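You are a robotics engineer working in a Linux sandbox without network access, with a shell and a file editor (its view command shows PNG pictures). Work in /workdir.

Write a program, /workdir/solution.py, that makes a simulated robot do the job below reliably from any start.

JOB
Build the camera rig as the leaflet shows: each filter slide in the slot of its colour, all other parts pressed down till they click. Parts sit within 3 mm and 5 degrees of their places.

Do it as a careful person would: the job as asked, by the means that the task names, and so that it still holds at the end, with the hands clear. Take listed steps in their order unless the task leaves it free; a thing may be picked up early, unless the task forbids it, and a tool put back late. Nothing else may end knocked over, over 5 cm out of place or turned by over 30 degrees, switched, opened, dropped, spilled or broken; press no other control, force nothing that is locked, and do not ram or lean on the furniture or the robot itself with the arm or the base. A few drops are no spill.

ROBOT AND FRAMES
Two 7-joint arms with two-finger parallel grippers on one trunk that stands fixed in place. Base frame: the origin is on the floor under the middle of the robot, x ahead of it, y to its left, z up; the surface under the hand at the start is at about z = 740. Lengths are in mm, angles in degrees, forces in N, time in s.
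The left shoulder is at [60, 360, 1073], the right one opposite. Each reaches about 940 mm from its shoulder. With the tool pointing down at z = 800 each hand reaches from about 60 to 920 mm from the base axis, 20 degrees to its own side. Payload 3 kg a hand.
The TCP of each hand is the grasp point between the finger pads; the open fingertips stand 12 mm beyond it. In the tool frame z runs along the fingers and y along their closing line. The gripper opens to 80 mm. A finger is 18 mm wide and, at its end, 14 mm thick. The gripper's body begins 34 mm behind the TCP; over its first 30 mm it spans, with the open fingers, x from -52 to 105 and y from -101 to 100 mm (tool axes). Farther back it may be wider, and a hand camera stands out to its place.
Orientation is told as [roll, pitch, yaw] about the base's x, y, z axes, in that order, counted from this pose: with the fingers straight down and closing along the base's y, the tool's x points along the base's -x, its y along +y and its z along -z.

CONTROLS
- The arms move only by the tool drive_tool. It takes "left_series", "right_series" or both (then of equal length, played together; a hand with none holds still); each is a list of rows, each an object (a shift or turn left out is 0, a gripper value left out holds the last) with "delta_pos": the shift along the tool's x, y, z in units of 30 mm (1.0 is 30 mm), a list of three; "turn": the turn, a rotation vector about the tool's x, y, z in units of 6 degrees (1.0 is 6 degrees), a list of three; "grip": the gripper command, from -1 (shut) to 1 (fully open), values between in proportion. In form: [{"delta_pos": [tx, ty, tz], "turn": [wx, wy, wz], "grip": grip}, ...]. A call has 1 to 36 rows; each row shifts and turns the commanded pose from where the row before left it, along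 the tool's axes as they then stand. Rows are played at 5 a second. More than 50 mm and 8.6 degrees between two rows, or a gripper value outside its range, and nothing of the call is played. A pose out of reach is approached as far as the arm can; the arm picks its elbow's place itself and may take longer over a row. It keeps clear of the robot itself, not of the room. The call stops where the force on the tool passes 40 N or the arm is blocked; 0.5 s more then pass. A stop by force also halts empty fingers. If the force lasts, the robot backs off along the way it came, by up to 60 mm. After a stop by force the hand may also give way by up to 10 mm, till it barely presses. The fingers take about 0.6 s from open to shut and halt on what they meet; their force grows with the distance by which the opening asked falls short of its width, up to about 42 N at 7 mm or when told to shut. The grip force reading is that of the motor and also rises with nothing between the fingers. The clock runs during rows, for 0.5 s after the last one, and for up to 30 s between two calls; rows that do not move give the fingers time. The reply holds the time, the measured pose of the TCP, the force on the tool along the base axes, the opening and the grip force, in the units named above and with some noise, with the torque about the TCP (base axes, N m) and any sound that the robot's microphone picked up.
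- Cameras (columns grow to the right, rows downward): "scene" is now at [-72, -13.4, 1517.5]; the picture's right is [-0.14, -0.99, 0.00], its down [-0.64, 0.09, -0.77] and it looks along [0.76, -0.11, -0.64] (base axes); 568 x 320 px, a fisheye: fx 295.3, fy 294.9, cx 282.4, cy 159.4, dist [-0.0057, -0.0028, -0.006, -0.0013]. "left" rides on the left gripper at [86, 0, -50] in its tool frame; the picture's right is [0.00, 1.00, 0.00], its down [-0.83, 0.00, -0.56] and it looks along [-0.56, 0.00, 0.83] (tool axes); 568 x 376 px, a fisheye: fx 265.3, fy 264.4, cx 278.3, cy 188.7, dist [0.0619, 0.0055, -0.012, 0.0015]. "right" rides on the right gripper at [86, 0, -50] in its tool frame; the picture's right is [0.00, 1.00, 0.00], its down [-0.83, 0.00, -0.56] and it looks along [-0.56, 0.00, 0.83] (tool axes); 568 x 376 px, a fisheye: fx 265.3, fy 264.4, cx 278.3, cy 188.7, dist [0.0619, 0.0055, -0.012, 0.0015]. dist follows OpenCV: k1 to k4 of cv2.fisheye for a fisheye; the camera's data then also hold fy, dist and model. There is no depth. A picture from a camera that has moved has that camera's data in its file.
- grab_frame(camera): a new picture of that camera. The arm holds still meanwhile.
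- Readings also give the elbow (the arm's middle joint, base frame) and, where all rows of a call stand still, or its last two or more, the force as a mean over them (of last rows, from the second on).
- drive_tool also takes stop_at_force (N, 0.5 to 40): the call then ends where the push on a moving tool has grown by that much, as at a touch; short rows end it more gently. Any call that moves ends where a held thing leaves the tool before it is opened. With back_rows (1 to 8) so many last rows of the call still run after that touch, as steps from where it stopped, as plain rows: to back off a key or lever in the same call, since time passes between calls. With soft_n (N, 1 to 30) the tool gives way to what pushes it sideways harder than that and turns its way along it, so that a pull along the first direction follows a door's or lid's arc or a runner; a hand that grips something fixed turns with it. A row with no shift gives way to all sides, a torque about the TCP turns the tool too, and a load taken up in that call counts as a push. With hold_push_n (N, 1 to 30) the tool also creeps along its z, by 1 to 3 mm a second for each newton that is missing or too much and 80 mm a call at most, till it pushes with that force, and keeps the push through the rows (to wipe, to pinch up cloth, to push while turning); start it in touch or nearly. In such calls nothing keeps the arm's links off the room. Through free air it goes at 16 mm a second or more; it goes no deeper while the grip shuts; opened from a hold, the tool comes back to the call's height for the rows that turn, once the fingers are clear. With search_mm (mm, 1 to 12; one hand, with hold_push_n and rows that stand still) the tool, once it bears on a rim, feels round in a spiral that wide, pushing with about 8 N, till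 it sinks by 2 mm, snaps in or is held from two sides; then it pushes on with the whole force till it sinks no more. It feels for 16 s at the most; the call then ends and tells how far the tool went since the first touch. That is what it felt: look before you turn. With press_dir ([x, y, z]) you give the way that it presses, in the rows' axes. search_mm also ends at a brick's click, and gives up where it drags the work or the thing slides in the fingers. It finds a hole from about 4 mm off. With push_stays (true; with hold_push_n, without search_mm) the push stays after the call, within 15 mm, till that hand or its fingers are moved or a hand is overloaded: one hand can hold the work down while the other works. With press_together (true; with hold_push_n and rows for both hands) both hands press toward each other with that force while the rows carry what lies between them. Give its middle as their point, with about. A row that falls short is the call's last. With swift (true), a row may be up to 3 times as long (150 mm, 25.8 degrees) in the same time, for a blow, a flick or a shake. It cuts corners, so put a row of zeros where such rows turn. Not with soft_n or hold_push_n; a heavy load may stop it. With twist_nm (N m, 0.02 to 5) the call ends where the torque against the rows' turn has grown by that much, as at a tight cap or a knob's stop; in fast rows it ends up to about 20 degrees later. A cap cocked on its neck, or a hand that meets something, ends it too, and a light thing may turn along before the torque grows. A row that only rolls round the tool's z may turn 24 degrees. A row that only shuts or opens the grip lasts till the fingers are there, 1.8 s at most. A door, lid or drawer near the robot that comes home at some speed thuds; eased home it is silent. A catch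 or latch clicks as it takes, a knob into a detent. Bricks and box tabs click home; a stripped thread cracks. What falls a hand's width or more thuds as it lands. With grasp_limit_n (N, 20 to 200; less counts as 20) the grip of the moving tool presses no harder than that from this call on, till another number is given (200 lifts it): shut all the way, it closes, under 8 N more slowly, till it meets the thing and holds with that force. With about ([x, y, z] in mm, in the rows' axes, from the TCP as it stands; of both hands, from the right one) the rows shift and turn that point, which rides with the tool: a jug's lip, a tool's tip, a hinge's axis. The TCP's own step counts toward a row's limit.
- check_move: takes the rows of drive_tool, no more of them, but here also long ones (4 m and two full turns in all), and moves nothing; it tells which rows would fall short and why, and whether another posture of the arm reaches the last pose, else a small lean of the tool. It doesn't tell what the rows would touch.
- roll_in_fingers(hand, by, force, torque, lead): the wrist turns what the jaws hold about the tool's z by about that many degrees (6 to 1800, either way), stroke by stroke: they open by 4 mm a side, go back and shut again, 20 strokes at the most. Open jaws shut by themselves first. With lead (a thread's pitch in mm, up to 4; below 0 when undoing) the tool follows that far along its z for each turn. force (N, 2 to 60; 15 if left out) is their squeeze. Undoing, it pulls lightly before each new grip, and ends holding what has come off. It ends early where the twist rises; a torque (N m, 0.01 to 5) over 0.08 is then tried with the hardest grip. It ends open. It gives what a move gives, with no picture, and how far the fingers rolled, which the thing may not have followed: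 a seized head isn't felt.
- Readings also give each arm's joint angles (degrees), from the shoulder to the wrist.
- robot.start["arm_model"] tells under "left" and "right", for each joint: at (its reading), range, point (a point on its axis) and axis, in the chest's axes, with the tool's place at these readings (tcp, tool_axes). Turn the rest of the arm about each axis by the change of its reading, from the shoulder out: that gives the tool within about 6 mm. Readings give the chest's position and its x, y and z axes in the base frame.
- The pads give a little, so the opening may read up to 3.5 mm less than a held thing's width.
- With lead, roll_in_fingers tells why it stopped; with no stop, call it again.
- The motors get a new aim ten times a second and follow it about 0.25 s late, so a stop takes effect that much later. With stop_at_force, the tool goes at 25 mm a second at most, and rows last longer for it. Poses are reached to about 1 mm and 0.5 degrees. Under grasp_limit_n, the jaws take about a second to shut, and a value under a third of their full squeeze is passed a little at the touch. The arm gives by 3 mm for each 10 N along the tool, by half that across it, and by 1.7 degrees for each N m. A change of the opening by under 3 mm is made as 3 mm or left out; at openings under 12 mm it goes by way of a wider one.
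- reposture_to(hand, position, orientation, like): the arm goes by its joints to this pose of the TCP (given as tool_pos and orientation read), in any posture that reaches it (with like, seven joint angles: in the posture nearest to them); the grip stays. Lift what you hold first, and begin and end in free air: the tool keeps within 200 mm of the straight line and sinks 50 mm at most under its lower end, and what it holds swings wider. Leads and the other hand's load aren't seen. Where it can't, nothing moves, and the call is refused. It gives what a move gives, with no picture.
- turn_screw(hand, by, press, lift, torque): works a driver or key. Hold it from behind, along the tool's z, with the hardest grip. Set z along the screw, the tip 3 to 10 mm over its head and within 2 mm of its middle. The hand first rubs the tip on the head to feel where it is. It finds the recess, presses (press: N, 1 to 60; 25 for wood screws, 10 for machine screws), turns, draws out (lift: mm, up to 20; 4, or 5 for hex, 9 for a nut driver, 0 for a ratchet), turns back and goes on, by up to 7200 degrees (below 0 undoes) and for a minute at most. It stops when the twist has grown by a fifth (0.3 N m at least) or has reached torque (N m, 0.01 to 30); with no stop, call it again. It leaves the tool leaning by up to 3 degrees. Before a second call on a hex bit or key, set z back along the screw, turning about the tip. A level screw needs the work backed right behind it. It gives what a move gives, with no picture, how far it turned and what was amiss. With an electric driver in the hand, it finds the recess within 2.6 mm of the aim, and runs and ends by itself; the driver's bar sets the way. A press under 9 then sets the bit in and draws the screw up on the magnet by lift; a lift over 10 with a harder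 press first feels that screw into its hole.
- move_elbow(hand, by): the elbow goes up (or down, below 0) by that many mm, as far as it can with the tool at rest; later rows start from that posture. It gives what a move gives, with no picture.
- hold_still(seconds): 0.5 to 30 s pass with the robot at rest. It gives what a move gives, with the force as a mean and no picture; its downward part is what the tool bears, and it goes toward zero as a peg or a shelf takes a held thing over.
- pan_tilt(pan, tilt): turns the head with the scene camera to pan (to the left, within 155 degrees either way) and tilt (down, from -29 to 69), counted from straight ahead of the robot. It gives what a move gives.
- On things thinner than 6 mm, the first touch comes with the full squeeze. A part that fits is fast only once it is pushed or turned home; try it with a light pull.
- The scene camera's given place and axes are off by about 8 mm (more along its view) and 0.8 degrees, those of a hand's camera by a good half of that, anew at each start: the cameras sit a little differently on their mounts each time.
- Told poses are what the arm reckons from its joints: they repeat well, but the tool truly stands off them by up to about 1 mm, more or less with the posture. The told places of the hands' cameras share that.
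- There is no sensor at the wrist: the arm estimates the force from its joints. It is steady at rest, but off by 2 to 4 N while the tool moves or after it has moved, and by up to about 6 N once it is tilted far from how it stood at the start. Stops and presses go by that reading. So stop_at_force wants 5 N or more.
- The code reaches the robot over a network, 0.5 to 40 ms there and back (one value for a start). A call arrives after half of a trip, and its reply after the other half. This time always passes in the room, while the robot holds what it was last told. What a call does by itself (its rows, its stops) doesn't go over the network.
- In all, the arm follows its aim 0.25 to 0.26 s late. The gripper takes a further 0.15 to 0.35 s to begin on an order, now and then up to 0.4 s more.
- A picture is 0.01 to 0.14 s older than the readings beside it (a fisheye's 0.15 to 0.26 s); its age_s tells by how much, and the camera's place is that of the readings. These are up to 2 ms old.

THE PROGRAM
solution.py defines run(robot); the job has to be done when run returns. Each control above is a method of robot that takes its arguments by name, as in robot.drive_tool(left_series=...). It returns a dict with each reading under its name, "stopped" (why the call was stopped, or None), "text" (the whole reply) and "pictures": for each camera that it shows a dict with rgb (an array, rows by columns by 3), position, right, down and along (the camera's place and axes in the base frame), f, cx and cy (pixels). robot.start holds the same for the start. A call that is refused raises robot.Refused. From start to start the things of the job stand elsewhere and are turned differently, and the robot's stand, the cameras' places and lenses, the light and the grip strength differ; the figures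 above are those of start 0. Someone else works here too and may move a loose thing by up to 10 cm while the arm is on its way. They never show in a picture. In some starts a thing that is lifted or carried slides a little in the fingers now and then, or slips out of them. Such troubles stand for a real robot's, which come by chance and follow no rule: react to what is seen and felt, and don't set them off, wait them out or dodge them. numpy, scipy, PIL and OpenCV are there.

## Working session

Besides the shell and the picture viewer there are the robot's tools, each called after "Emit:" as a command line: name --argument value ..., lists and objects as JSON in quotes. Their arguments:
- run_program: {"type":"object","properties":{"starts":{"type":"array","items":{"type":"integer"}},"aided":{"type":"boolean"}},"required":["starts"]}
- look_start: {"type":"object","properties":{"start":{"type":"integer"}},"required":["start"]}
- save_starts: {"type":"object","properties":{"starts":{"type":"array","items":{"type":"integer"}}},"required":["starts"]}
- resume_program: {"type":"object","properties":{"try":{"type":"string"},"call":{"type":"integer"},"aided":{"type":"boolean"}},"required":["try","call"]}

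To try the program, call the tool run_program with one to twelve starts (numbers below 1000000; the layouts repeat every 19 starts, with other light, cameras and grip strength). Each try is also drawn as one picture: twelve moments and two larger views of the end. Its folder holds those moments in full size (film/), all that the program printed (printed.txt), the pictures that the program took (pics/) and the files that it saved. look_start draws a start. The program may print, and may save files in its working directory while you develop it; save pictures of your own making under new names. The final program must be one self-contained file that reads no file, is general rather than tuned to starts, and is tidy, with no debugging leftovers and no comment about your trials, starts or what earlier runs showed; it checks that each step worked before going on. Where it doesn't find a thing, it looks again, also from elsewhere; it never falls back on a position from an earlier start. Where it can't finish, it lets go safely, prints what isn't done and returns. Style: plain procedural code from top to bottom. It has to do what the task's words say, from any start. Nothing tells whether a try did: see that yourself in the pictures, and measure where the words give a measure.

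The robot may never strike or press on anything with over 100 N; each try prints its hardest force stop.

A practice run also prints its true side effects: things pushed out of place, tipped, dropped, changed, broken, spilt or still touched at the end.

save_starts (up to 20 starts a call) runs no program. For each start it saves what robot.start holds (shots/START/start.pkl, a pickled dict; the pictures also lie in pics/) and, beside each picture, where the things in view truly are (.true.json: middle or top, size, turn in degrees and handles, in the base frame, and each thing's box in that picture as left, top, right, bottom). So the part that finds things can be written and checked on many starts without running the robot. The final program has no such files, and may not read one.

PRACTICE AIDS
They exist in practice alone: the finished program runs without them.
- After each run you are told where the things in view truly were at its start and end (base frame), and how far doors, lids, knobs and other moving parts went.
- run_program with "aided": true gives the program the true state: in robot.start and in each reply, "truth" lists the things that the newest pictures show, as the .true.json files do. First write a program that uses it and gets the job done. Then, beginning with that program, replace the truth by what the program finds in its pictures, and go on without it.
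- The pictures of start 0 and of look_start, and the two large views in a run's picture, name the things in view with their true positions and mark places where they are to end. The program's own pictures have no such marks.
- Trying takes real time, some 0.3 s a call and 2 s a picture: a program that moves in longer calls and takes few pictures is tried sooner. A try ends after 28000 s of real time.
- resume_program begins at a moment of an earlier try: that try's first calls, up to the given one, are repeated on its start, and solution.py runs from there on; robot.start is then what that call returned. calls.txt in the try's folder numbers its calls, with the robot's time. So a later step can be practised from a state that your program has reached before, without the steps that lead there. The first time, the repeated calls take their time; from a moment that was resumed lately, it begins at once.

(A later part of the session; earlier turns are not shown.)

```bash
cd /workdir; cat src/c_things.py; cat src/f_finding.py
```

```text
# ---------------------------------------------------------------- the things
# A part's frame has its origin under the middle of its foot and, once built in, the stand's axes.

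def stand_solids():
    solids = (box(-150, 150, 58, 0, 14, GREY, 3) + box(-60, 40, 42, 14, 42, GREY, 2)
              + box(89, 133, 42, 15, 35, GREY, 1.5) + box(-127, -77, 42, 15, 35, GREY, 1.5)
              + rim(-54, 34, 26, 42, 48, 3.4, SILVER) + rim(90.5, 133.5, 34, 35, 41, 3.4, SILVER)
              + rim(-124, -80, 30, 35, 49, 3.4, BLACK))
    for y in (-30, 30):
        solids += rod(0, -144, 147, (y, 25), 7.3, SILVER)
    for x in (-102, 112):
        solids += rod(1, -51, -42, (x, 25), 6.8, RED)
    return solids


def camera_solids():
    return (box(-40, 40, 22, 0, 7, SILVER) + box(-50, 40, 28, 7, 71, LIGHT_GREY, 4)
            + rim(-37, 27, 17.6, 71, 76.5, 3.4, SILVER) + rod(0, 40, 44, (0, 39), 25, SILVER, 20)
            + rod(0, 44, 54, (0, 39), 24.5, BLACK, 20) + rod(0, 54, 100, (0, 39), 26, BLACK, 20, 2)
            + box(-13, 30, 28.1, 28.6, 48.4, BLACK) + rod(1, -28.1, 28.1, (-30, 41), 6.3, RED))


def battery_solids():
    return (box(-18, 18, 26, 0, 2.5, BLACK) + box(-17.8, 17.8, 25.8, 2.5, 69.6, BLACK, 1)
            + box(-15.5, 15.5, 25.9, 56, 66, GREEN))


def matte_solids():
    solids = (box(-17.5, 17.5, 30, 0, 7, SILVER) + box(-18.5, 18.5, 46, 7, 12, BLACK)
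              + hood(18.5, 36.4, (45.2, 12, 89), (58.2, 9, 89), 3, BLACK))
    for x0, x1 in ((-18.5, -14.5), (-4.7, 4.7), (14.5, 18.5)):
        solids += window(x0, x1, 46, 12, 89, 14, 5.5, 11, BLACK)
    for y in (-44, 44):
        solids += (box(-18.5, 18.5, 2, 12, 89, BLACK, y=y) + box(-16.2, -3, 2.2, 57, 89.2, ORANGE, y=y)
                   + box(3, 16.2, 2.2, 57, 89.2, BLUE, y=y))
    return solids


def slide_solids(colour):
    glass = tuple(0.55 * np.array(colour) + 0.65)
    return (window(-3, 3, 40, 0, 71.3, 7.5, 7.5, 7.5, colour) + box(-0.8, 0.8, 32.5, 7.5, 63.8, glass)
            + box(-3, 3, 13.7, 71.3, 98, colour))


def handle_solids():
    return (box(-28, 28, 14, 0, 6, SILVER) + box(5, 25.5, 10, 6, 26, BLACK, 1)
            + box(4.2, 41.8, 16.8, 26, 44, BLACK, 1) + rim(4.2, 41.8, 16.8, 44, 49, 3, SILVER)
            + box(-52, 4.2, 11, 26, 43.4, WOOD, 5))


def monitor_solids():
    return (box(-15, 15, 13, 0, 6, SILVER) + box(-8, 8, 5.6, 6, 13, BLACK)
            + box(-46, 46, 8, 13, 71, BLACK, 3.5) + box(-42, 42, 0.1, 17, 67, NAVY, y=-8))


def holder_solids():
    return (box(-42, 42, 50, 0, 4.5, GREY) + rim(-31.3, -16.7, 44.5, 4.5, 21, 3.4, GREY)
            + rim(16.7, 31.3, 44.5, 4.5, 21, 3.4, GREY))


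def leaflet_solids():
    """The two large dark pictures at the leaflet's foot, by which it is known."""
    prints = box(12, 189, 0.2, 18, 87, GREY) + box(-138, -56, 0.2, 25, 64, GREY)
    return placed(prints, pose([0, -100, 0], turn(-30 * X)))


def easel_solids():
    return [loft(*[[(x, -100, 0), (x, 100, 0), (x, 57, 270)] for x in (-212, 212)], PAPER)]


def pinches(points, axis, width, toward, fan, firm=False, cost=0):
    """Places to pinch along an axis, coming from within fan of toward; firm ones serve to press home."""
    return [Record(point=point, axis=unit(axis), width=width, toward=unit(toward), fan=fan, firm=firm, cost=cost)
            for point in points]


def camera_pinches():
    found = (pinches([(x, 0, 58) for x in (-27, -15, 0, 15)], Y, 56, -Z, 45, True)
             + pinches([(-35, 0, 39)], Y, 56, X, 75) + pinches([(0, 0, 20)], Y, 56, Z, 45))
    for x, cost in ((56, 1.5), (66, 1.5), (86, 4)):
        found += pinches([(x, 0, 39)], Z, 52, -Y, 180, cost=cost) + pinches([(x, 0, 39)], Y, 52, -Z, 180, cost=cost)
    for side, (x, lean) in itertools.product((-1, 1), ((40, 0), (42.5, 0.27), (42.5, -0.27))):
        found += pinches([(x, 14 * side, 35.5)], Z, 71, (-lean, -side, 0), 0, cost=abs(lean))
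    return found


def battery_pinches():
    return (pinches([(x, 0, 56) for x in (-5, 0, 5)], Y, 52, -Z, 60, True)
            + pinches([(0, 0, 56)], X, 36, -Z, 60, True)
            + pinches([(0, 0, 14), (0, 0, 35)], Y, 52, Z, 135)
            + pinches([(0, y, z) for y in (-12, 12) for z in (14, 56)], X, 36, Z, 180)
            + pinches([(0, y, 34.8) for y in (-12, 12)], Z, 69.6, Y, 180, cost=2))


def matte_pinches():
    found = (pinches([(9, y, 88) for y in (-14, 0, 14)], X, 55, -Z, 30, True)
             + pinches([(35, y, 87.5) for y in (-30, 0, 30)], Z, 3, -X, 60)
             + pinches([(35, y, 10.7) for y in (-30, 0, 30)], (3, 0, 18), 3, (-18, 0, 3), 60)
             + pinches([(-10, 0, 83.5)], Z, 11, X, 45) + pinches([(-10, 0, 8.7)], Z, 17.5, X, 45))
    for side in (-1, 1):
        found += (pinches([(-10, 39 * side, 48)], Y, 14, X, 45)
                  + pinches([(35, 55.7 * side, z) for z in (35, 62)], (-13, 18 * side, 0), 2.5,
                            (-18, -13 * side, 0), 60))
    return found


def slide_pinches():
    return (pinches([(0, 0, 94)], Y, 27.4, -Z, 60, True) + pinches([(0, 0, 88)], Y, 27.4, Z, 120)
            + pinches([(0, -36, 12)], X, 6, Y, 45) + pinches([(0, 36, 12)], X, 6, -Y, 45))


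def handle_pinches():
    return (pinches([(-12, 0, 37), (-18, 0, 37)], Y, 22, -Z, 45, True) + pinches([(18, 0, 38)], Y, 33.6, -Z, 45, True)
            + pinches([(-25, 0, 35), (-41, 0, 35)], Y, 22, Z, 180) + pinches([(26, 0, 36)], Y, 33.6, Z, 135)
            + pinches([(-41, y, 34.7) for y in (-2, 2)], Z, 17.4, Y, 180)
            + pinches([(16, y, 24.5) for y in (-8, 8)], Z, 49, Y, 180) + pinches([(0, 0, 3)], X, 56, Z, 135, cost=1.5)
            + pinches([(23, 20.5, 52.7)], X, 37.6, -Y - Z, 15, cost=5)
            + pinches([(23, -20.5, 52.7)], X, 37.6, Y - Z, 15, cost=5))


def monitor_pinches():
    return (pinches([(x, 0, 58) for x in (-10, 0, 10)], Y, 16, -Z, 45, True)
            + pinches([(-33, 0, 42), (33, 0, 42)], Y, 16, Z, 180)
            + pinches([(x, y, 42) for x in (-34, 34) for y in (-5, 5)], Z, 58, Y, 180)
            + pinches([(0, 0, -1)], X, 30, Z, 135, cost=2))


def rests_of(model, heart, twin):
    """The poses, over a table's origin, in which a model can lie."""
    hull, found = ConvexHull(model.corners), []
    for down in hull.equations[:, :3]:
        height = model.corners @ down
        tilt = Rotation.align_vectors([-Z], [down])[0].as_matrix()
        feet = (model.corners[height > height.max() - 0.3] - heart) @ tilt.T
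        margin = -ConvexHull(feet[:, :2], qhull_options="QJ").equations[:, 2].max()
        found.append((margin, down, pose([*-(tilt @ model.middle)[:2], height.max()], tilt)))
    rests, downs = [], []
    for margin, down, rest in sorted(found, key=lambda entry: -entry[0]):
        if margin > 2.5 and all(down @ other < 0.97 for other in downs):
            rests.append(rest)
            downs += [down, down * [-1, -1, 1]] if twin else [down]
    return rests


def thing_of(name, solids, sites=(), seat=None, depth=0, twin=False, spacing=3.0, sure=1.25, yaws=(0, 360)):
    """A part has a seat on the stand, in a socket of this depth; a twin looks the same turned half round.

    It is looked for within these yaws, and a match that scores more than sure counts as the thing. Last is the pose
    in which it was last known; a fallen part has once left the fingers, an offered one has been taken to the rig.
    """
    model = model_of(solids, spacing)
    heart = np.average([s.corners.mean(0) for s in solids], axis=0,
                       weights=[ConvexHull(s.corners).volume for s in solids])
    return Record(name=name, model=model, heart=heart, sites=sites, seat=seat and pose(seat), depth=depth,
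                  twin=twin, sure=sure, yaws=yaws, rests=rests_of(model, heart, twin) if seat else [pose()],
                  frame=None, last=None, fallen=False, offered=False, clicked=False, built=False, misses=0,
                  grasps=None, slide=name.endswith("slide"), telling=np.ones(4, np.float32))


def make_things():
    """The stand, the leaflet, the slides' holder, and the parts in the leaflet's order."""
    parts = [
        thing_of("camera", camera_solids(), camera_pinches(), (-10, 0, 43), 5),
        thing_of("battery", battery_solids(), battery_pinches(), (-102, 0, 35), 14, twin=True),
        thing_of("matte box", matte_solids(), matte_pinches(), (112.2, 0, 34.3), 6.5),
        thing_of("blue slide", slide_solids(BLUE), slide_pinches(), (121.7, 0, 47), 77, twin=True, sure=0.95),
        thing_of("orange slide", slide_solids(ORANGE), slide_pinches(), (102.7, 0, 47), 77, twin=True, sure=0.95),
        thing_of("handle", handle_solids(), handle_pinches(), (-15, 0, 114), 5.5),
        thing_of("monitor", monitor_solids(), monitor_pinches(), (8, 0, 158), 5)]
    for index, part in enumerate(parts):
        part.earlier = parts[:index]
        if part.slide:
            part.rests = [part.rests[0], pose([0, 0, 4.5])]
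            part.telling = np.float32([0, 1, 0, 0] if "orange" in part.name else [0, 0, 1, 0])
    return (thing_of("stand", stand_solids(), spacing=4.0, sure=1.0),
            thing_of("leaflet", leaflet_solids(), sure=1.0, yaws=(-130, -50)),
            thing_of("holder", holder_solids(), twin=True, sure=1.05), parts)


@functools.lru_cache(maxsize=None)
def gripper_of(opening, swept=True):
    """The gripper in the tool's frame; swept, it is a little fuller and covers the way that it retreats."""
    def outline(x, y0, y1, z):
        return [(-x, y0, z), (x, y0, z), (x, y1, z), (-x, y1, z)]

    solids, inner, back = [], opening / 2, -200 if swept else -86
    for side in (-1, 1):
        solids += box(-9, 9, 7, -7, 12, BLACK, y=side * (inner + 7))
        solids.append(loft(outline(9.5, side * inner, side * (inner + 17), -7),
                           outline(12, side * (inner if swept else inner + 10), side * (inner + 34), -34), SILVER))
    solids.append(loft(outline(21 + 3 * swept, -103, 103, -34), outline(31 + 3 * swept, -106, 106, -70), PAPER))
    solids += (box(-35, 35, 107, -170, -70, PAPER) + box(-58, -25, 20, back, -43, BLACK)
               + box(70, 118, 16, back, -42, BLACK) + box(25, 70, 10, back - 16, -68, BLACK)
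               + box(-50, 50, 50, -230, -112, PAPER))
    return model_of(solids, 5.0)


# ---------------------------------------------------------------- finding things

DOUBTS = (0, 0.04, 0.08, 0.12, 0.16)  # by how much less a match may score, search after search


def level_grid(middle, cell, count):
    """A level square of points, count cells to each side of the middle."""
    return middle + np.insert(np.indices((2 * count + 1,) * 2).transpose(1, 2, 0) - count, 2, 0, 2) * cell


def seen_at(view, points, cell, scene, telling=np.ones(4)):
    """A view's telling looks at a level grid of points, and which of them are fit to judge by.

    Unfit are those on the robot, those against the floor and those where the scene may look alike or stands in front.
    """
    eye, pixels = view.frame[:3, 3], project(view, points)
    sight = (points - eye).reshape(-1, 3)
    depth, colour = render(scene, eye, unit(sight))
    hidden = np.isfinite(depth) & ((depth < np.linalg.norm(sight, axis=1)) | (looks_of(colour) @ telling > 0.1)
                                   | (telling[0] > 0))
    beyond = eye + sight * (WORLD.table - eye[2]) / sight[0, 2]
    hidden |= (inland(beyond) < 0) & (beyond[:, 0] < 950)
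    hidden = cv2.dilate(hidden.reshape(points.shape[:2]).astype(np.uint8), np.ones((3, 3)))
    known = (sample(view.valid, pixels) > 0.99) & (hidden == 0)
    blur = 0.35 * cell * view.focal[0] / np.linalg.norm(sight.mean(0))
    return sample(cv2.GaussianBlur(view.looks, (0, 0), blur), pixels) * known[..., None] * telling, known


def likeness(thing, frames, views, cells=30, shifts=0):
    """How like the views (0 to 1) a thing looks at each pose and each level shift; and those shifts."""
    model, cell, half = thing.model, thing.model.size / cells, int(1.4 * cells)
    points = level_grid(np.mean([carry(frame, model.middle) for frame in frames], 0), cell, half + shifts)
    inner = points[shifts:len(points) - shifts, shifts:len(points) - shifts]
    match, total, margin = 0, 1e-6, np.ones((cells // 4 * 2 + 1,) * 2)
    for view in views:
        seen, known = seen_at(view, points, cell, others(thing), thing.telling)
        rays = unit(inner - view.frame[:3, 3]).reshape(-1, 3)
        depth, colour = map(np.array, zip(*[cast(model, frame, view.frame[:3, 3], rays) for frame in frames]))
        inside = np.isfinite(depth).astype(np.float32)
        wanted = looks_of(colour) * thing.telling * inside[..., None]
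        around = np.array([cv2.dilate(one.reshape(inner.shape[:2]), margin).ravel() for one in inside])
        layers = np.dstack([seen, 0.9 * known + 0.1, (seen ** 2).sum(2)]).astype(np.float32)
        windows = sliding_window_view(layers, inner.shape[:2], (0, 1)).reshape(-1, 6, len(rays))
        match += 2 * wanted.transpose(0, 2, 1).reshape(len(frames), -1) @ windows[:, :4].reshape(len(windows), -1).T
        total += (wanted ** 2).sum(2) @ windows[:, 4].T + around @ windows[:, 5].T
    return match / total, level_grid(0, cell, shifts).reshape(-1, 3)


def views_on(point, size, views, count):
    """The views that show the surroundings of a point best."""
    def worth(view):
        sight = point - view.frame[:3, 3]
        shown = sample(view.valid, project(view, level_grid(point, size / 3, 3))).mean()
        return shown ** 2 * -unit(sight)[2] / np.linalg.norm(sight)

    ranked = sorted(views, key=worth, reverse=True)
    return [view for view in ranked[:count] if worth(view) > 0.2 * worth(ranked[0])]


def table_map(views, telling=np.ones(4), height=8):
    """A grid of points over the table, the mean looks of each, and whether any view shows it."""
    points = level_grid(np.array([700, 0, WORLD.table + height]), 8.0, 95)
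    marks, counts = 0, 0
    for view in views:
        seen, known = seen_at(view, points, 8.0, others(), telling)
        known &= unit(points - view.frame[:3, 3])[..., 2] < -0.5
        marks, counts = marks + np.linalg.norm(seen, axis=2) * known, counts + known
    return points, marks / np.maximum(counts, 1), counts > 0


def outline_table(views):
    """Notes the table's outline: the hull of the largest bright patch."""
    WORLD.outline = np.array([[1, 0, -1010.0]])
    points, marks, shown = table_map(views)
    bright = np.uint8(shown & (marks < 0.03) & (inland(points) > 0))
    labels = cv2.connectedComponents(cv2.erode(bright, np.ones((3, 3))))[1]
    WORLD.outline = ConvexHull(points[labels == np.bincount(labels[labels > 0]).argmax()][:, :2]).equations


def inland(points):
    """How far points lie within the table's outline."""
    return -(points[..., :2] @ WORLD.outline[:, :2].T + WORLD.outline[:, 2]).max(-1)


def blots(thing, views):
    """Places on the table that have a thing's colours and belong to no known thing."""
    points, marks, _ = table_map(views, thing.telling, 40 if thing.slide else 8)
    marks *= inland(points) > 0
    peaks = cv2.GaussianBlur(marks, (0, 0), 2.2) - cv2.GaussianBlur(marks, (0, 0), 10)
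    found = []
    while peaks.max() > (0.06 if thing.slide else 0.12) and len(found) < 24:
        found.append(points.reshape(-1, 3)[peaks.argmax()])
        peaks[np.linalg.norm(points - found[-1], axis=2) < 60] = 0
    return found


def guesses_at(thing, views, place, count, turns):
    """Likeness and pose for each way of resting near a place, by the views that show it best."""
    shown = views_on(place, thing.model.size, views, count)
    frames = [pose([*place[:2], WORLD.table], turn(Z * yaw)) @ rest
              for rest in thing.rests for yaw in np.linspace(*thing.yaws, turns, endpoint=False)]
    if not shown:
        return [(0, frames[0])]
    scores, shifts = likeness(thing, frames, shown, 12, 12)
    return [(score.max(), pose(shifts[score.argmax()]) @ frame) for score, frame in zip(scores, frames)]


def propped(thing, frame):
    """Poses near a resting one in which a thing leans on another."""
    twists = [lean * turn(Z * bearing) @ X for lean in (12, 26) for bearing in range(0, 360, 60)]
    return [lowered(thing.model, nudge(frame, np.r_[0, 0, 0, twist], carry(frame, thing.model.middle)))
            for twist in twists]


def greenness(frame, views):
    """How green the views are where a battery at this pose has its band, which alone tells its top from its foot."""
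    total = 0
    for view, side in itertools.product(views, (-1, 1)):
        band = carry(frame, np.array([(x, 26 * side, z) for x in range(-10, 11, 5) for z in (59, 61, 63)]))
        facing = max(unit(view.frame[:3, 3] - band[7]) @ frame[:3, 1] * side, 0)
        colour = sample(view.smooth * view.valid[..., None], project(view, band)[None]).mean((0, 1))
        total += facing * colour @ [-1, 2, -1]
    return total


def find(thing, views, places, doubt=0):
    """Looks for a thing resting near any of these places and, if it is there, notes its pose."""
    if len(places) > 3:
        places = sorted(places, key=lambda place: -max(score for score, _ in guesses_at(thing, views, place, 2, 9)))
    guesses = sorted((guess for place in places[:3] for guess in guesses_at(thing, views, place, 3, 30)),
                     key=lambda guess: -guess[0])
    starts, results, cell = [], [], thing.model.size / 12
    for score, frame in guesses:
        if len(starts) == 8 or score < max(guesses[0][0] - 0.14, 0.35) - doubt:
            break
        if not any(same_pose(thing, frame, earlier, 3 * cell, 26) for earlier in starts):
            starts.append(frame)
    trials = [(frame, 1.5) for frame in starts + [thing.last] if frame is not None]
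    if thing.fallen:
        trials += [(frame, 6) for start in starts[:2] for frame in propped(thing, start)]
    for frame, tilt in trials:
        shown = views_on(carry(frame, thing.model.middle), thing.model.size, views, 4)
        frame, support = fit(thing, frame, shown, leeway([0.6 * cell, 0.6 * cell, 3], [tilt, tilt, 5]))
        like = likeness(thing, [frame], shown)[0].item() if shown else 0
        if like + support > thing.sure - doubt:
            results.append((3 * like + support - tilt / 50, frame))
    if not results:
        return False
    thing.frame = max(results, key=lambda result: result[0])[1]
    if thing.name == "battery":
        shown = views_on(middle_of(thing), thing.model.size, views, 4)
        ends = thing.frame, thing.frame @ pose(2 * thing.model.middle, turn(180 * X))
        thing.frame = max(ends, key=lambda frame: greenness(frame, shown))
    return True


def same_pose(thing, one, two, distance, angle):
    """Whether two poses of a thing are this near to each other, or its twin's is."""
    return any(np.all(np.array(apart(one, two @ pose(rotation=turn(Z * half)), thing.model.middle)) < (distance, angle))
               for half in ((0, 180) if thing.twin else (0,)))


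def aimed(point, distance, bearing, dip):
    """The tool's pose whose camera looks at a point, clear of the fingers, along a bearing and down by dip."""
    tilt = turn(Z * bearing) @ turn(Y * (dip - 68))
    sight = turn(Z * bearing) @ turn(Y * dip) @ X
    return pose(point - distance * sight, tilt @ DOWNWARD) @ pose(-LENS)


def look_from(hand, tools, other_arm=None):
    """A view from the first of these poses that an empty hand reaches easily, or None."""
    things, refusals = obstacles(), 0
    other_arm = arm_of(OTHER[hand]) if other_arm is None else other_arm
    for tool in tools:
        if WORLD.held[hand] or refusals == 6:
            break
        way = hand_room(tool, 80, things) > 30 and stance(hand, [tool], things, other_arm)
        if way and way.cost < 5 and arm_room(balls_of(hand, way.joints[0]), RADII, things, other_arm) > 25:
            try:
                travel(hand, way.joints[0])
            except NoWay:
                refusals += 1
                continue
            if width_of(hand) < 70:
                set_grip(hand, 80)
            drive(hand, tool, pause=2)
            return look(hand)
    return None


def look_around(hand, point, distance, bearings):
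    """Views of a point from about these bearings, counted from the shoulder's."""
    views = [look_from(hand, [aimed(point, distance + farther, bearing_of(hand, point) + bearing * share, dip)
                              for farther in (0, 60, 140) for share in (1, 0.7, 0.4) for dip in (58, 70, 46)])
             for bearing in bearings]
    return [view for view in views if view]


def sweep(height):
    """Views of the whole table from above, by each hand over its own half."""
    views = []
    for hand, side in zip(HANDS, (1, -1)):
        park(OTHER[hand])
        for x, y, bearing, dip in ((520, 400, 0, 80), (820, 330, 0, 72), (800, 40, -30, 70), (500, 100, -80, 76)):
            point = np.array([x, y * side, WORLD.table])
            views.append(look_from(hand, [aimed(point, height, bearing * side, dip - less) for less in (0, 8, 16)]))
    return [view for view in views if view]


def find_holder(views):
    """Fits the holder under the slides that stand in it."""
    holder = WORLD.holder
    frames = [part.frame @ pose([x, 0, -4.5]) for part in WORLD.parts for x in (-24, 24)
              if part.slide and part.frame is not None and abs(part.frame[2, 3] - WORLD.table - 4.5) < 8
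              and part.frame[2, 2] > 0.95]
    fits = [fit(holder, frame, views_on(frame[:3, 3], 60, views, 4), leeway([2, 2, 1], [1, 1, 2])) for frame in frames]
    holder.frame = max(fits, key=lambda result: result[1], default=(holder.frame,))[0]


def find_missing(views, doubt=0):
    """Looks in these views for each thing whose place is not known: the stand, the slides, the large ones."""
    if WORLD.stand.frame is None:
        find(WORLD.stand, views, blots(WORLD.stand, views), doubt)
    for part in sorted(WORLD.parts, key=lambda part: (not part.slide, -part.model.size)):
        if part.frame is None and not part.built:
            if not part.slide and WORLD.holder.frame is None:
                find_holder(views)
            find(part, views, blots(part, views), doubt)


def learn_tones(views):
    """Finds for each camera the power that gives the stand its known grey."""
    points = level_grid(middle_of(WORLD.stand), 6.0, 25)
    for hand in HANDS:
        powers = [1.0]
        for view in (view for view in views if view.hand == hand):
            eye = view.frame[:3, 3]
            seen = sample(view.plain.mean(2) * view.valid, project(view, points)).ravel()
            wanted = render([(WORLD.stand.model, WORLD.stand.frame)], eye, unit(points - eye).reshape(-1, 3))[1].mean(1)
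            kept = (seen > 0.1) & (seen < 0.85) & (np.abs(wanted - np.mean(GREY)) < 0.02)
            powers += list(np.log(wanted[kept]) / np.log(seen[kept]))
        WORLD.tones[hand] = float(np.clip(np.median(powers), 0.85, 1.7))
    for view in views:
        retone(view)


def survey():
    """Finds the table, the stand and the leaflet, learns how the cameras sit, then finds the parts."""
    stand, leaflet, views = WORLD.stand, WORLD.leaflet, []
    for height, doubt in zip((450, 400, 520, 430), DOUBTS):
        views += sweep(height)
        outline_table(views)
        if all([thing.frame is not None or find(thing, views, blots(thing, views), doubt)
                for thing in (stand, leaflet)]):
            break
    if stand.frame is None:
        raise Setback("the stand is not to be seen")
    prints, leaflet.model = leaflet.model, model_of(easel_solids(), 8)
    for hand in HANDS[::-1]:
        park(OTHER[hand])
        views += look_around(hand, middle_of(stand), 300, (-80, 0, 80))
    calibrate([stand], views, [leeway([5] * 3, [0.6] * 3)] * 2 + [leeway([20] * 3, [3] * 3)],
              [(18, 2), (14, 2), (6, 2), (5, 1.5), (4, 1), (4, 1)])
    WORLD.table = stand.frame[2, 3]
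    learn_tones(views)
    if leaflet.frame is not None:
        leaflet.frame = fit(altered(leaflet, model=prints), leaflet.frame, views, leeway([5, 5, 2], [0.5, 0.5, 1]))[0]
    find_missing(views)
    for doubt in DOUBTS[1:]:
        if any(part.frame is None for part in WORLD.parts):
            find_missing(sweep(RANDOM.uniform(380, 450)), doubt)
```

```bash
cd /workdir; cat src/e_vision.py; cat src/b_solids.py; ls runs | tail -30
```

```text
# ---------------------------------------------------------------- pictures

def project(view, points):
    """Pixels of points in a fisheye view."""
    local = (points - view.frame[:3, 3]) @ view.frame[:3, :3]
    side = np.hypot(local[..., 0], local[..., 1]) + 1e-9
    angle = np.arctan2(side, local[..., 2])
    bent = angle * np.polyval(view.bend, np.minimum(angle, 1.3) ** 2)
    return local[..., :2] * (bent / side)[..., None] * view.focal + view.centre


def rays_of(view, pixels):
    flat = (pixels - view.centre) / view.focal
    angle = bent = np.linalg.norm(flat, axis=-1, keepdims=True) + 1e-9
    for _ in range(5):
        angle = bent / np.polyval(view.bend, angle ** 2)
    return np.concatenate([flat / bent * np.sin(angle), np.cos(angle)], -1) @ view.frame[:3, :3].T


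def sample(image, pixels):
    """Values of an image at a two-dimensional array of pixels; zero outside it."""
    return cv2.remap(image, pixels.astype(np.float32), None, cv2.INTER_LINEAR)


def looks_of(colours):
    """How dark, orange, blue and green colours are; all about zero for the bare table."""
    level = colours.mean(-1, keepdims=True)
    hues = colours @ np.array([[0.71, -0.71, -0.41], [0, 0, 0.82], [-0.71, 0.71, -0.41]]) / (level + 0.15)
    return np.concatenate([np.clip((0.78 - level) / 0.42, 0, 1), np.clip((hues - 0.1) / 0.25, 0, 1.4)],
                          -1).astype(np.float32)


def lighting(rgb, valid):
    """The colour that the lit table has across a picture: a smooth fit to its bright pixels."""
    down, right = np.indices(valid.shape) / 250 - np.reshape(valid.shape, (2, 1, 1)) / 500
    terms = np.dstack([np.ones(valid.shape), down, right, down ** 2, down * right, right ** 2])
    pixels, basis = rgb[valid][::11], terms[valid][::11]
    level = np.log(pixels.min(1) + 1)
    weights = np.r_[np.percentile(level, 82), np.zeros(5)]
    for _ in range(3):
        lit = np.abs(level - basis @ weights - 0.02) < 0.15
        weights = np.linalg.solve(basis[lit].T @ basis[lit] + np.diag([1e-3] + [40] * 5), basis[lit].T @ level[lit])
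    return (np.exp(terms @ weights)[..., None] * np.median(pixels[lit] / np.exp(basis[lit] @ weights)[:, None], 0))


def robot_mask(view, hand, shape):
    """Pixels that show the grippers or the other arm."""
    rays = rays_of(view, np.indices((shape[1] // 4, shape[0] // 4)).T.reshape(-1, 2) * 4 + 1.5)
    eye = view.frame[:3, 3]
    grippers = [(gripper_of(round(width_of(one)), False), tool_of(one)) for one in HANDS]
    hidden = np.isfinite(render(grippers, eye, rays)[0])
    centres = balls_of(OTHER[hand], joints_of(OTHER[hand]))[:ARM_BALLS] - eye
    ahead = np.maximum(rays @ centres.T, 0)
    hidden |= ((centres ** 2).sum(1) - ahead ** 2 < RADII[:ARM_BALLS] ** 2).any(1)
    hidden = cv2.dilate(hidden.reshape(shape[0] // 4, -1).astype(np.uint8), np.ones((3, 3)))
    return cv2.resize(hidden, shape[::-1], interpolation=cv2.INTER_NEAREST) > 0


def view_of(picture, hand):
    """A picture with its camera's pose, scaled so that the lit table is about 1 in each colour."""
    rgb = np.asarray(picture["rgb"], np.float32)
    axes = np.array([picture["right"], picture["down"], picture["along"]]).T
    view = Record(hand=hand, told=pose(carry(tool_of(hand), LENS), Rotation.from_matrix(axes).as_matrix()),
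                  focal=np.array([picture["f"], picture["fy"]]), centre=np.array([picture["cx"], picture["cy"]]),
                  bend=np.r_[picture["dist"][::-1], 1])
    remount(view)
    rows, columns = np.indices(rgb.shape[:2])
    valid = np.hypot(columns - view.centre[0], rows - view.centre[1]) < 1.08 * view.focal[0]
    valid[:2] = valid[-2:] = valid[:, :2] = valid[:, -2:] = False
    valid &= ~robot_mask(view, hand, rgb.shape[:2])
    view.valid = valid.astype(np.float32)
    view.plain = cv2.GaussianBlur(np.float32(rgb / np.maximum(lighting(rgb, valid), 20)), (0, 0), 0.7)
    retone(view)
    return view


def retone(view):
    """Corrects a view's colours by its camera's tone."""
    view.smooth = view.plain ** WORLD.tones[view.hand]
    view.looks = looks_of(view.smooth) * view.valid[..., None]


def remount(view):
    """Corrects a view's pose by how its camera sits on the hand."""
    offset = WORLD.mounts[view.hand]
    view.frame = view.told @ pose(offset[:3], turn(offset[3:]))


def look(hand):
    return view_of(WORLD.robot.grab_frame(camera=hand)["pictures"][hand], hand)


def render(scene, origin, rays):
    """Depth and colour along rays into a list of (model, pose); the table's colour where none is met."""
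    depth, colour = np.full(len(rays), np.inf), np.ones((len(rays), 3))
    for model, frame in scene:
        hit, paint = cast(model, frame, origin, rays)
        nearer = hit < depth
        depth[nearer], colour[nearer] = hit[nearer], paint[nearer]
    return depth, colour


def visible_edges(model, frame, view, scene):
    """Points on the edges that the view should show, with the colour step across each."""
    eye, rotation = view.frame[:3, 3], frame[:3, :3]
    sight = unit(model.core - carry(inverse(frame), eye))
    facing = (model.sides * sight[:, None]).sum(2) < 0
    shown = facing & ~model.buried
    kept = np.flatnonzero(shown.any(1))
    first = shown[kept].argmax(1)
    near, far = model.sides[kept, first], model.sides[kept, 1 - first]
    crease, outline = shown[kept].all(1), ~facing[kept].all(1)
    across = unit(np.cross(model.along[kept], sight[kept]))
    across *= np.sign((across * (far - near * (far * near).sum(1, keepdims=True))).sum(1, keepdims=True))
    points = carry(frame, model.core[kept] + model.radius[kept] * np.where(outline[:, None], across, unit(near + far)))
    across, owner = across @ rotation.T, model.owner[kept]
    distance = np.linalg.norm(points - eye, axis=1)
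    rays = unit(points + 0.001 * distance[:, None] * across - eye)
    depth, beyond = cast(model, frame, eye, rays, owner)
    other_depth, other_colour = render(scene, eye, rays)
    beyond = np.where((other_depth <= depth)[:, None], other_colour, beyond)
    own = model.colours[model.first[owner]]
    inside = shade(own, near @ rotation[2])
    beyond = np.where(crease[:, None], shade(own, far @ rotation[2]), beyond)
    contrast = np.linalg.norm(beyond - inside, axis=1) / np.linalg.norm(beyond + inside, axis=1)
    pixels = project(view, points)
    tangent = project(view, points + model.along[kept] @ rotation.T) - pixels
    normal = unit(tangent[:, ::-1] * [1, -1])
    normal *= np.sign((normal * (project(view, points + across) - pixels)).sum(1, keepdims=True))
    good = (np.minimum(depth, other_depth) > distance - 1.0) & (contrast > 0.11) & (points[:, 2] > WORLD.table - 3)
    if good.any():
        good &= sample(view.valid, pixels[None])[0] > 0.99
    weight = np.minimum(contrast / 0.45, 1) * np.minimum(np.linalg.norm(tangent, axis=1) / 1.2, 1)
    return Record(points=points[good], pixels=pixels[good], normal=normal[good],
                  step=unit(beyond - inside)[good], weight=weight[good], contrast=contrast[good])


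def edge_peaks(view, edges, reach):
    """Along each edge's normal, how strongly and exactly where the picture steps as expected."""
    steps = np.arange(-reach - 2, reach + 3)
    profile = sample(view.smooth, edges.pixels[:, None] + steps[:, None] * edges.normal[:, None])
    level = np.linalg.norm(profile[:, 1:-1], axis=2)[:, 1:-1] + 0.25
    slope = ((profile[:, 2:] - profile[:, :-2]) * edges.step[:, None]).sum(2)
    before, here, after = slope[:, :-2], slope[:, 1:-1], slope[:, 2:]
    strength = np.clip(here / level / (0.45 * edges.contrast[:, None]) - 0.2, 0, 1) * (here >= before) * (here > after)
    fraction = 0.5 * (after - before) / np.maximum(2 * here - before - after, 1e-6)
    return strength, steps[2:-2] + np.clip(fraction, -0.5, 0.5)


def edge_motion(view, edges, pivot):
    """Pixels that each edge moves along its normal for each mm and degree about the pivot."""
    shift = np.stack([((project(view, edges.points + 0.1 * axis) - edges.pixels) * edges.normal).sum(1) / 0.1
                      for axis in (X, Y, Z)], 1)
    return np.hstack([shift, np.radians(np.cross(edges.points - pivot, shift))])


def nearest_peak(strength, place, shift, width):
    """For each edge, the offset to its best peak near the shift and how well that one fits."""
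    offset = place - shift[:, None]
    quality = strength / (1 + (offset / width) ** 2) ** 2
    best = quality.argmax(1)
    rows = np.arange(len(best))
    return offset[rows, best], quality[rows, best]


def edge_terms(model, frame, view, scene, pivot, reach):
    """For the edges in a view: peaks, motion with the thing, motion with the camera, and weights."""
    edges = visible_edges(model, frame, view, scene)
    if not len(edges.points):
        return [np.zeros((0, n)) for n in (2 * reach + 1, 2 * reach + 1, 6, 6)] + [np.zeros(0)]
    with_camera = -edge_motion(view, edges, view.frame[:3, 3]) @ np.kron(np.eye(2), view.frame[:3, :3])
    return [*edge_peaks(view, edges, reach), edge_motion(view, edges, pivot), with_camera, edges.weight]


def leeway(shift, twist, axes=np.eye(3)):
    """Columns of the errors to be expected in a pose, along and about these axes."""
    return np.kron(np.eye(2), axes) * np.r_[shift, twist]


def best_step(strength, place, motion, weight, errors):
    """Among random steps within the leeway, the one that brings most edges near to peaks."""
    reach = strength.shape[1] // 2
    field = (strength[:, None] / (1 + ((np.arange(-reach, reach + 1)[:, None] - place[:, None]) / 2) ** 2)).max(2)
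    field = np.pad(field * weight[:, None], ((0, 0), (1, 1)))
    best = np.zeros((1, 6))
    for scale in (1, 0.4, 0.15):
        trials = np.vstack([best, best[RANDOM.integers(len(best), size=600)] + scale * RANDOM.normal(size=(600, 6))])
        shifts = np.clip(np.rint(trials @ errors.T @ motion.T).astype(int) + reach + 1, 0, 2 * reach + 2)
        score = field[np.arange(len(field)), shifts].sum(1) - 0.3 * (trials ** 2).sum(1)
        best = trials[np.argsort(-score)[:6]]
    return errors @ best[0]


def fit(thing, frame, views, errors, pivot=None):
    """The pose near a given one that puts a thing's edges on those in the views, and the share found."""
    if not views:
        return frame, 0.0
    scene, prior, total = others(thing), np.linalg.inv(errors @ errors.T), np.zeros(6)
    pivot = carry(frame, thing.model.middle) if pivot is None else pivot
    for reach, widths in ((18, (2.5, 2)), (6, (2, 1.5, 1.2)), (4, (1, 1))):
        terms = [edge_terms(thing.model, frame, view, scene, pivot + total[:3], reach) for view in views]
        strength, place, motion, _, weight = map(np.concatenate, zip(*terms))
        if weight.sum() < 12:
            return frame, 0.0
        step = best_step(strength, place, motion, weight, errors) if reach > 10 else np.zeros(6)
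        for width in np.repeat(widths, 3):
            offset, quality = nearest_peak(strength, place, motion @ step, width)
            pull = motion.T * quality * weight * 0.5
            step += np.linalg.solve(pull @ motion + prior, pull @ offset - prior @ (total + step))
        frame, total = nudge(frame, step, pivot + total[:3]), total + step
    return frame, quality @ weight / weight.sum()


def calibrate(things, views, errors, stages):
    """Finds how the cameras sit on the hands together with the poses of things, each within its errors."""
    prior = block_diag(*[np.linalg.inv(one @ one.T) for one in errors])
    total = np.zeros(len(prior))
    for reach, width in stages:
        normal, pulls = prior.copy(), -prior @ total
        for (index, thing), view in itertools.product(enumerate(things, 2), views):
            strength, place, motion, with_camera, weight = edge_terms(
                thing.model, thing.frame, view, others(thing), middle_of(thing), reach)
            shift = np.zeros(len(weight))
            if reach > 10 and weight.sum() > 30:
                shift = motion @ best_step(strength, place, motion, weight, leeway([6, 6, 6], [0.5, 0.5, 1]))
            offset, quality = nearest_peak(strength, place, shift, width)
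            columns = np.r_[np.arange(6) + 6 * HANDS.index(view.hand), np.arange(6) + 6 * index]
            motion = np.c_[with_camera, motion]
            pull = motion.T * quality * weight * 0.2
            normal[np.ix_(columns, columns)] += pull @ motion
            pulls[columns] += pull @ (offset + shift)
        steps = np.linalg.solve(normal, pulls).reshape(-1, 6)
        total += steps.ravel()
        for hand, step in zip(HANDS, steps):
            WORLD.mounts[hand] = WORLD.mounts[hand] + step
        for thing, step in zip(things, steps[2:]):
            thing.frame = nudge(thing.frame, step, middle_of(thing))
        for view in views:
            remount(view)


# ---------------------------------------------------------------- solid models

# Colours of upturned faces, relative to the table's.
BLACK, GREY, LIGHT_GREY = (.22, .22, .23), (.4, .41, .45), (.53, .56, .6)
SILVER, PAPER, WOOD = (1.05, 1.07, 1.1), (1.0, 1.0, 1.0), (.66, .45, .32)
RED, GREEN, ORANGE, BLUE, NAVY = (.9, .26, .25), (.35, .85, .45), (1.2, .68, .32), (.4, .65, 1.2), (.18, .24, .36)


def loft(near, far, colour, radius=0.0):
    """The convex solid between two polygons, its edges rounded by the radius."""
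    near, far, n = np.array(near, float), np.array(far, float), len(near)
    corners = np.vstack([near, far])
    normals = np.vstack([np.cross(np.roll(near, -1, 0) - near, far - near),
                         np.cross(near[1] - near[0], near[2] - near[1]),
                         np.cross(far[1] - far[0], far[2] - far[1])])
    anchors = np.vstack([near, near[:1], far[:1]])
    normals = unit(normals) * np.sign(((anchors - corners.mean(0)) * normals).sum(1))[:, None]
    edges = []
    for i in range(n):
        j = (i + 1) % n
        edges += [(i, j, i, n), (n + i, n + j, i, n + 1), (j, n + j, i, j)]
    return Record(corners=corners, normals=normals, offsets=(normals * anchors).sum(1),
                  edges=edges, colour=colour, radius=radius)


def box(x0, x1, half, z0, z1, colour, radius=0.0, y=0.0):
    """A box that reaches by half to either side of y."""
    outline = [(x0, y - half), (x1, y - half), (x1, y + half), (x0, y + half)]
    return [loft([(*p, z0) for p in outline], [(*p, z1) for p in outline], colour, radius)]


def rim(x0, x1, half, z0, z1, wall, colour):
    """Four walls round a pocket."""
    return (box(x0, x0 + wall, half, z0, z1, colour) + box(x1 - wall, x1, half, z0, z1, colour)
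            + box(x0 + wall, x1 - wall, wall / 2, z0, z1, colour, y=half - wall / 2)
            + box(x0 + wall, x1 - wall, wall / 2, z0, z1, colour, y=wall / 2 - half))


def window(x0, x1, half, z0, z1, side, low, high, colour):
    """An upright frame with bars of these widths."""
    return (box(x0, x1, half, z0, z0 + low, colour) + box(x0, x1, half, z1 - high, z1, colour)
            + box(x0, x1, side / 2, z0 + low, z1 - high, colour, y=half - side / 2)
            + box(x0, x1, side / 2, z0 + low, z1 - high, colour, y=side / 2 - half))


def rod(axis, start, end, middle, size, colour, sides=12, radius=0.0):
    """A round bar along an axis; middle holds its two other coordinates."""
    angles = np.arange(sides) * 2 * np.pi / sides
    ring = middle + size * 2 / (1 + np.cos(np.pi / sides)) * np.c_[np.cos(angles), np.sin(angles)]
    return [loft(np.insert(ring, axis, start, 1), np.insert(ring, axis, end, 1), colour, radius)]


def hood(x0, x1, back, front, wall, colour):
    """Four flaring walls between two rectangles, each given as (half, bottom, top)."""
    def outline(x, half, z0, z1, inset):
        half, z0, z1 = half - inset, z0 + inset, z1 - inset
        return np.array([(x, -half, z0), (x, half, z0), (x, half, z1), (x, -half, z1)])

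    ends = [(outline(x, *size, 0), outline(x, *size, wall)) for x, size in ((x0, back), (x1, front))]
    return [loft(*[[out[i - 1], out[i], inn[i], inn[i - 1]] for out, inn in ends], colour)
            for i in range(4)]


def placed(solids, frame):
    """The solids moved to a pose."""
    return [loft(*np.split(carry(frame, s.corners), 2), s.colour, s.radius) for s in solids]


def gap(model, points):
    """Distance (a lower bound, negative inside) from points to each solid of a model."""
    return np.maximum.reduceat(points @ model.normals.T - model.offsets, model.first, axis=-1)


def model_of(solids, spacing=3.0):
    """The solids' planes, with sample points along their edges and over their skin."""
    counts = [len(s.normals) for s in solids]
    corners = np.vstack([s.corners for s in solids])
    middle = (corners.min(0) + corners.max(0)) / 2
    model = Record(
        solids=solids, corners=corners, middle=middle, size=np.linalg.norm(corners - middle, axis=1).max(),
        normals=np.vstack([s.normals for s in solids]), offsets=np.hstack([s.offsets for s in solids]),
        first=np.cumsum([0] + counts[:-1]), colours=np.repeat([s.colour for s in solids], counts, axis=0))
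    rows, skin = [], []
    for index, solid in enumerate(solids):
        for i, j, one, two in solid.edges:
            a, b = solid.corners[i], solid.corners[j]
            length = np.linalg.norm(b - a)
            free = length - 2 * min(solid.radius + 0.5, length / 2)
            n = max(1, round(free / spacing))
            for share in 0.5 + (np.arange(n) - (n - 1) / 2) * free / n / length if length > 1 else ():
                rows.append([*(a + (b - a) * share), *(b - a) / length, *solid.normals[one],
                             *solid.normals[two], solid.radius, index])
        low, high = solid.corners.min(0), solid.corners.max(0)
        axes = [np.linspace(l, h, int((h - l) / spacing / 2.5) + 2) for l, h in zip(low, high)]
        grid = np.stack(np.meshgrid(*axes), -1).reshape(-1, 3)
        depth = (grid @ solid.normals.T - solid.offsets).max(1)
        points = np.vstack([solid.corners, grid[(depth < 0.01) & (depth > -spacing)],
                            *[row[:3] for row in rows if row[13] == index]])
        core = np.clip(points, low + solid.radius, high - solid.radius)
        skin.append(core + (points - core) / np.maximum(np.linalg.norm(points - core, axis=1, keepdims=True)
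                                                        / (solid.radius + 1e-9), 1))
    rows = np.array(rows)
    edge, model.along, model.sides = rows[:, :3], rows[:, 3:6], rows[:, 6:12].reshape(-1, 2, 3)
    model.radius, model.owner = rows[:, 12:13], rows[:, 13].astype(int)
    one, two = model.sides[:, 0], model.sides[:, 1]
    cosine = (one * two).sum(1, keepdims=True)
    model.core = edge - model.radius * (one + two) / (1 + cosine)
    probes = np.stack([edge + 0.05 * a - 0.3 * unit(b - cosine * a) for a, b in ((one, two), (two, one))], 1)
    model.buried = gap(model, probes).min(-1) < 0
    skin = np.vstack(skin)
    model.skin = skin[np.unique(np.round(skin / spacing / 1.5), axis=0, return_index=True)[1]]
    return model


def cast(model, frame, origin, rays, skip=None):
    """Depth and colour where rays first meet a placed model; skip names a solid for each ray."""
    depth, colour = np.full(len(rays), np.inf), np.zeros((len(rays), 3))
    origin, local = carry(inverse(frame), origin), rays @ frame[:3, :3]
    ahead = local @ (model.middle - origin)
    near = np.flatnonzero((np.sum((model.middle - origin) ** 2) - ahead ** 2 < model.size ** 2)
                          & (ahead > -model.size))
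    if len(near):
        slope = (model.normals @ local[near].T + 1e-9).astype(np.float32)
        reach = (model.offsets - model.normals @ origin).astype(np.float32)[:, None] / slope
        entries, exits = np.where(slope < 0, reach, -np.inf), np.where(slope < 0, np.inf, reach)
        entry = np.maximum.reduceat(entries, model.first)
        entry[(entry > np.minimum.reduceat(exits, model.first)) | (entry < 0)] = np.inf
        if skip is not None:
            entry[skip[near], np.arange(len(near))] = np.inf
        depth[near] = first = entry.min(0)
        own = np.arange(len(slope))[:, None] >= model.first[entry.argmin(0)]
        face = (own & (entries == first)).argmax(0)
        colour[near] = shade(model.colours[face], model.normals[face] @ frame[2, :3])
    return depth, colour


def shade(colours, upward):
    return colours * np.maximum(0.56 + 0.44 * upward[:, None], 0.4)
022_start48
022_start49
022_start50
022_start52
022_start53
022_start57
023_start54
023_start55
023_start56
023_start58
023_start59
023_start60
023_start61
023_start62
023_start63
023_start64
023_start66
023_start70
024_start65
024_start67
024_start68
024_start69
024_start71
024_start72
024_start73
024_start74
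024_start75
024_start76
024_start77
024_start78
```

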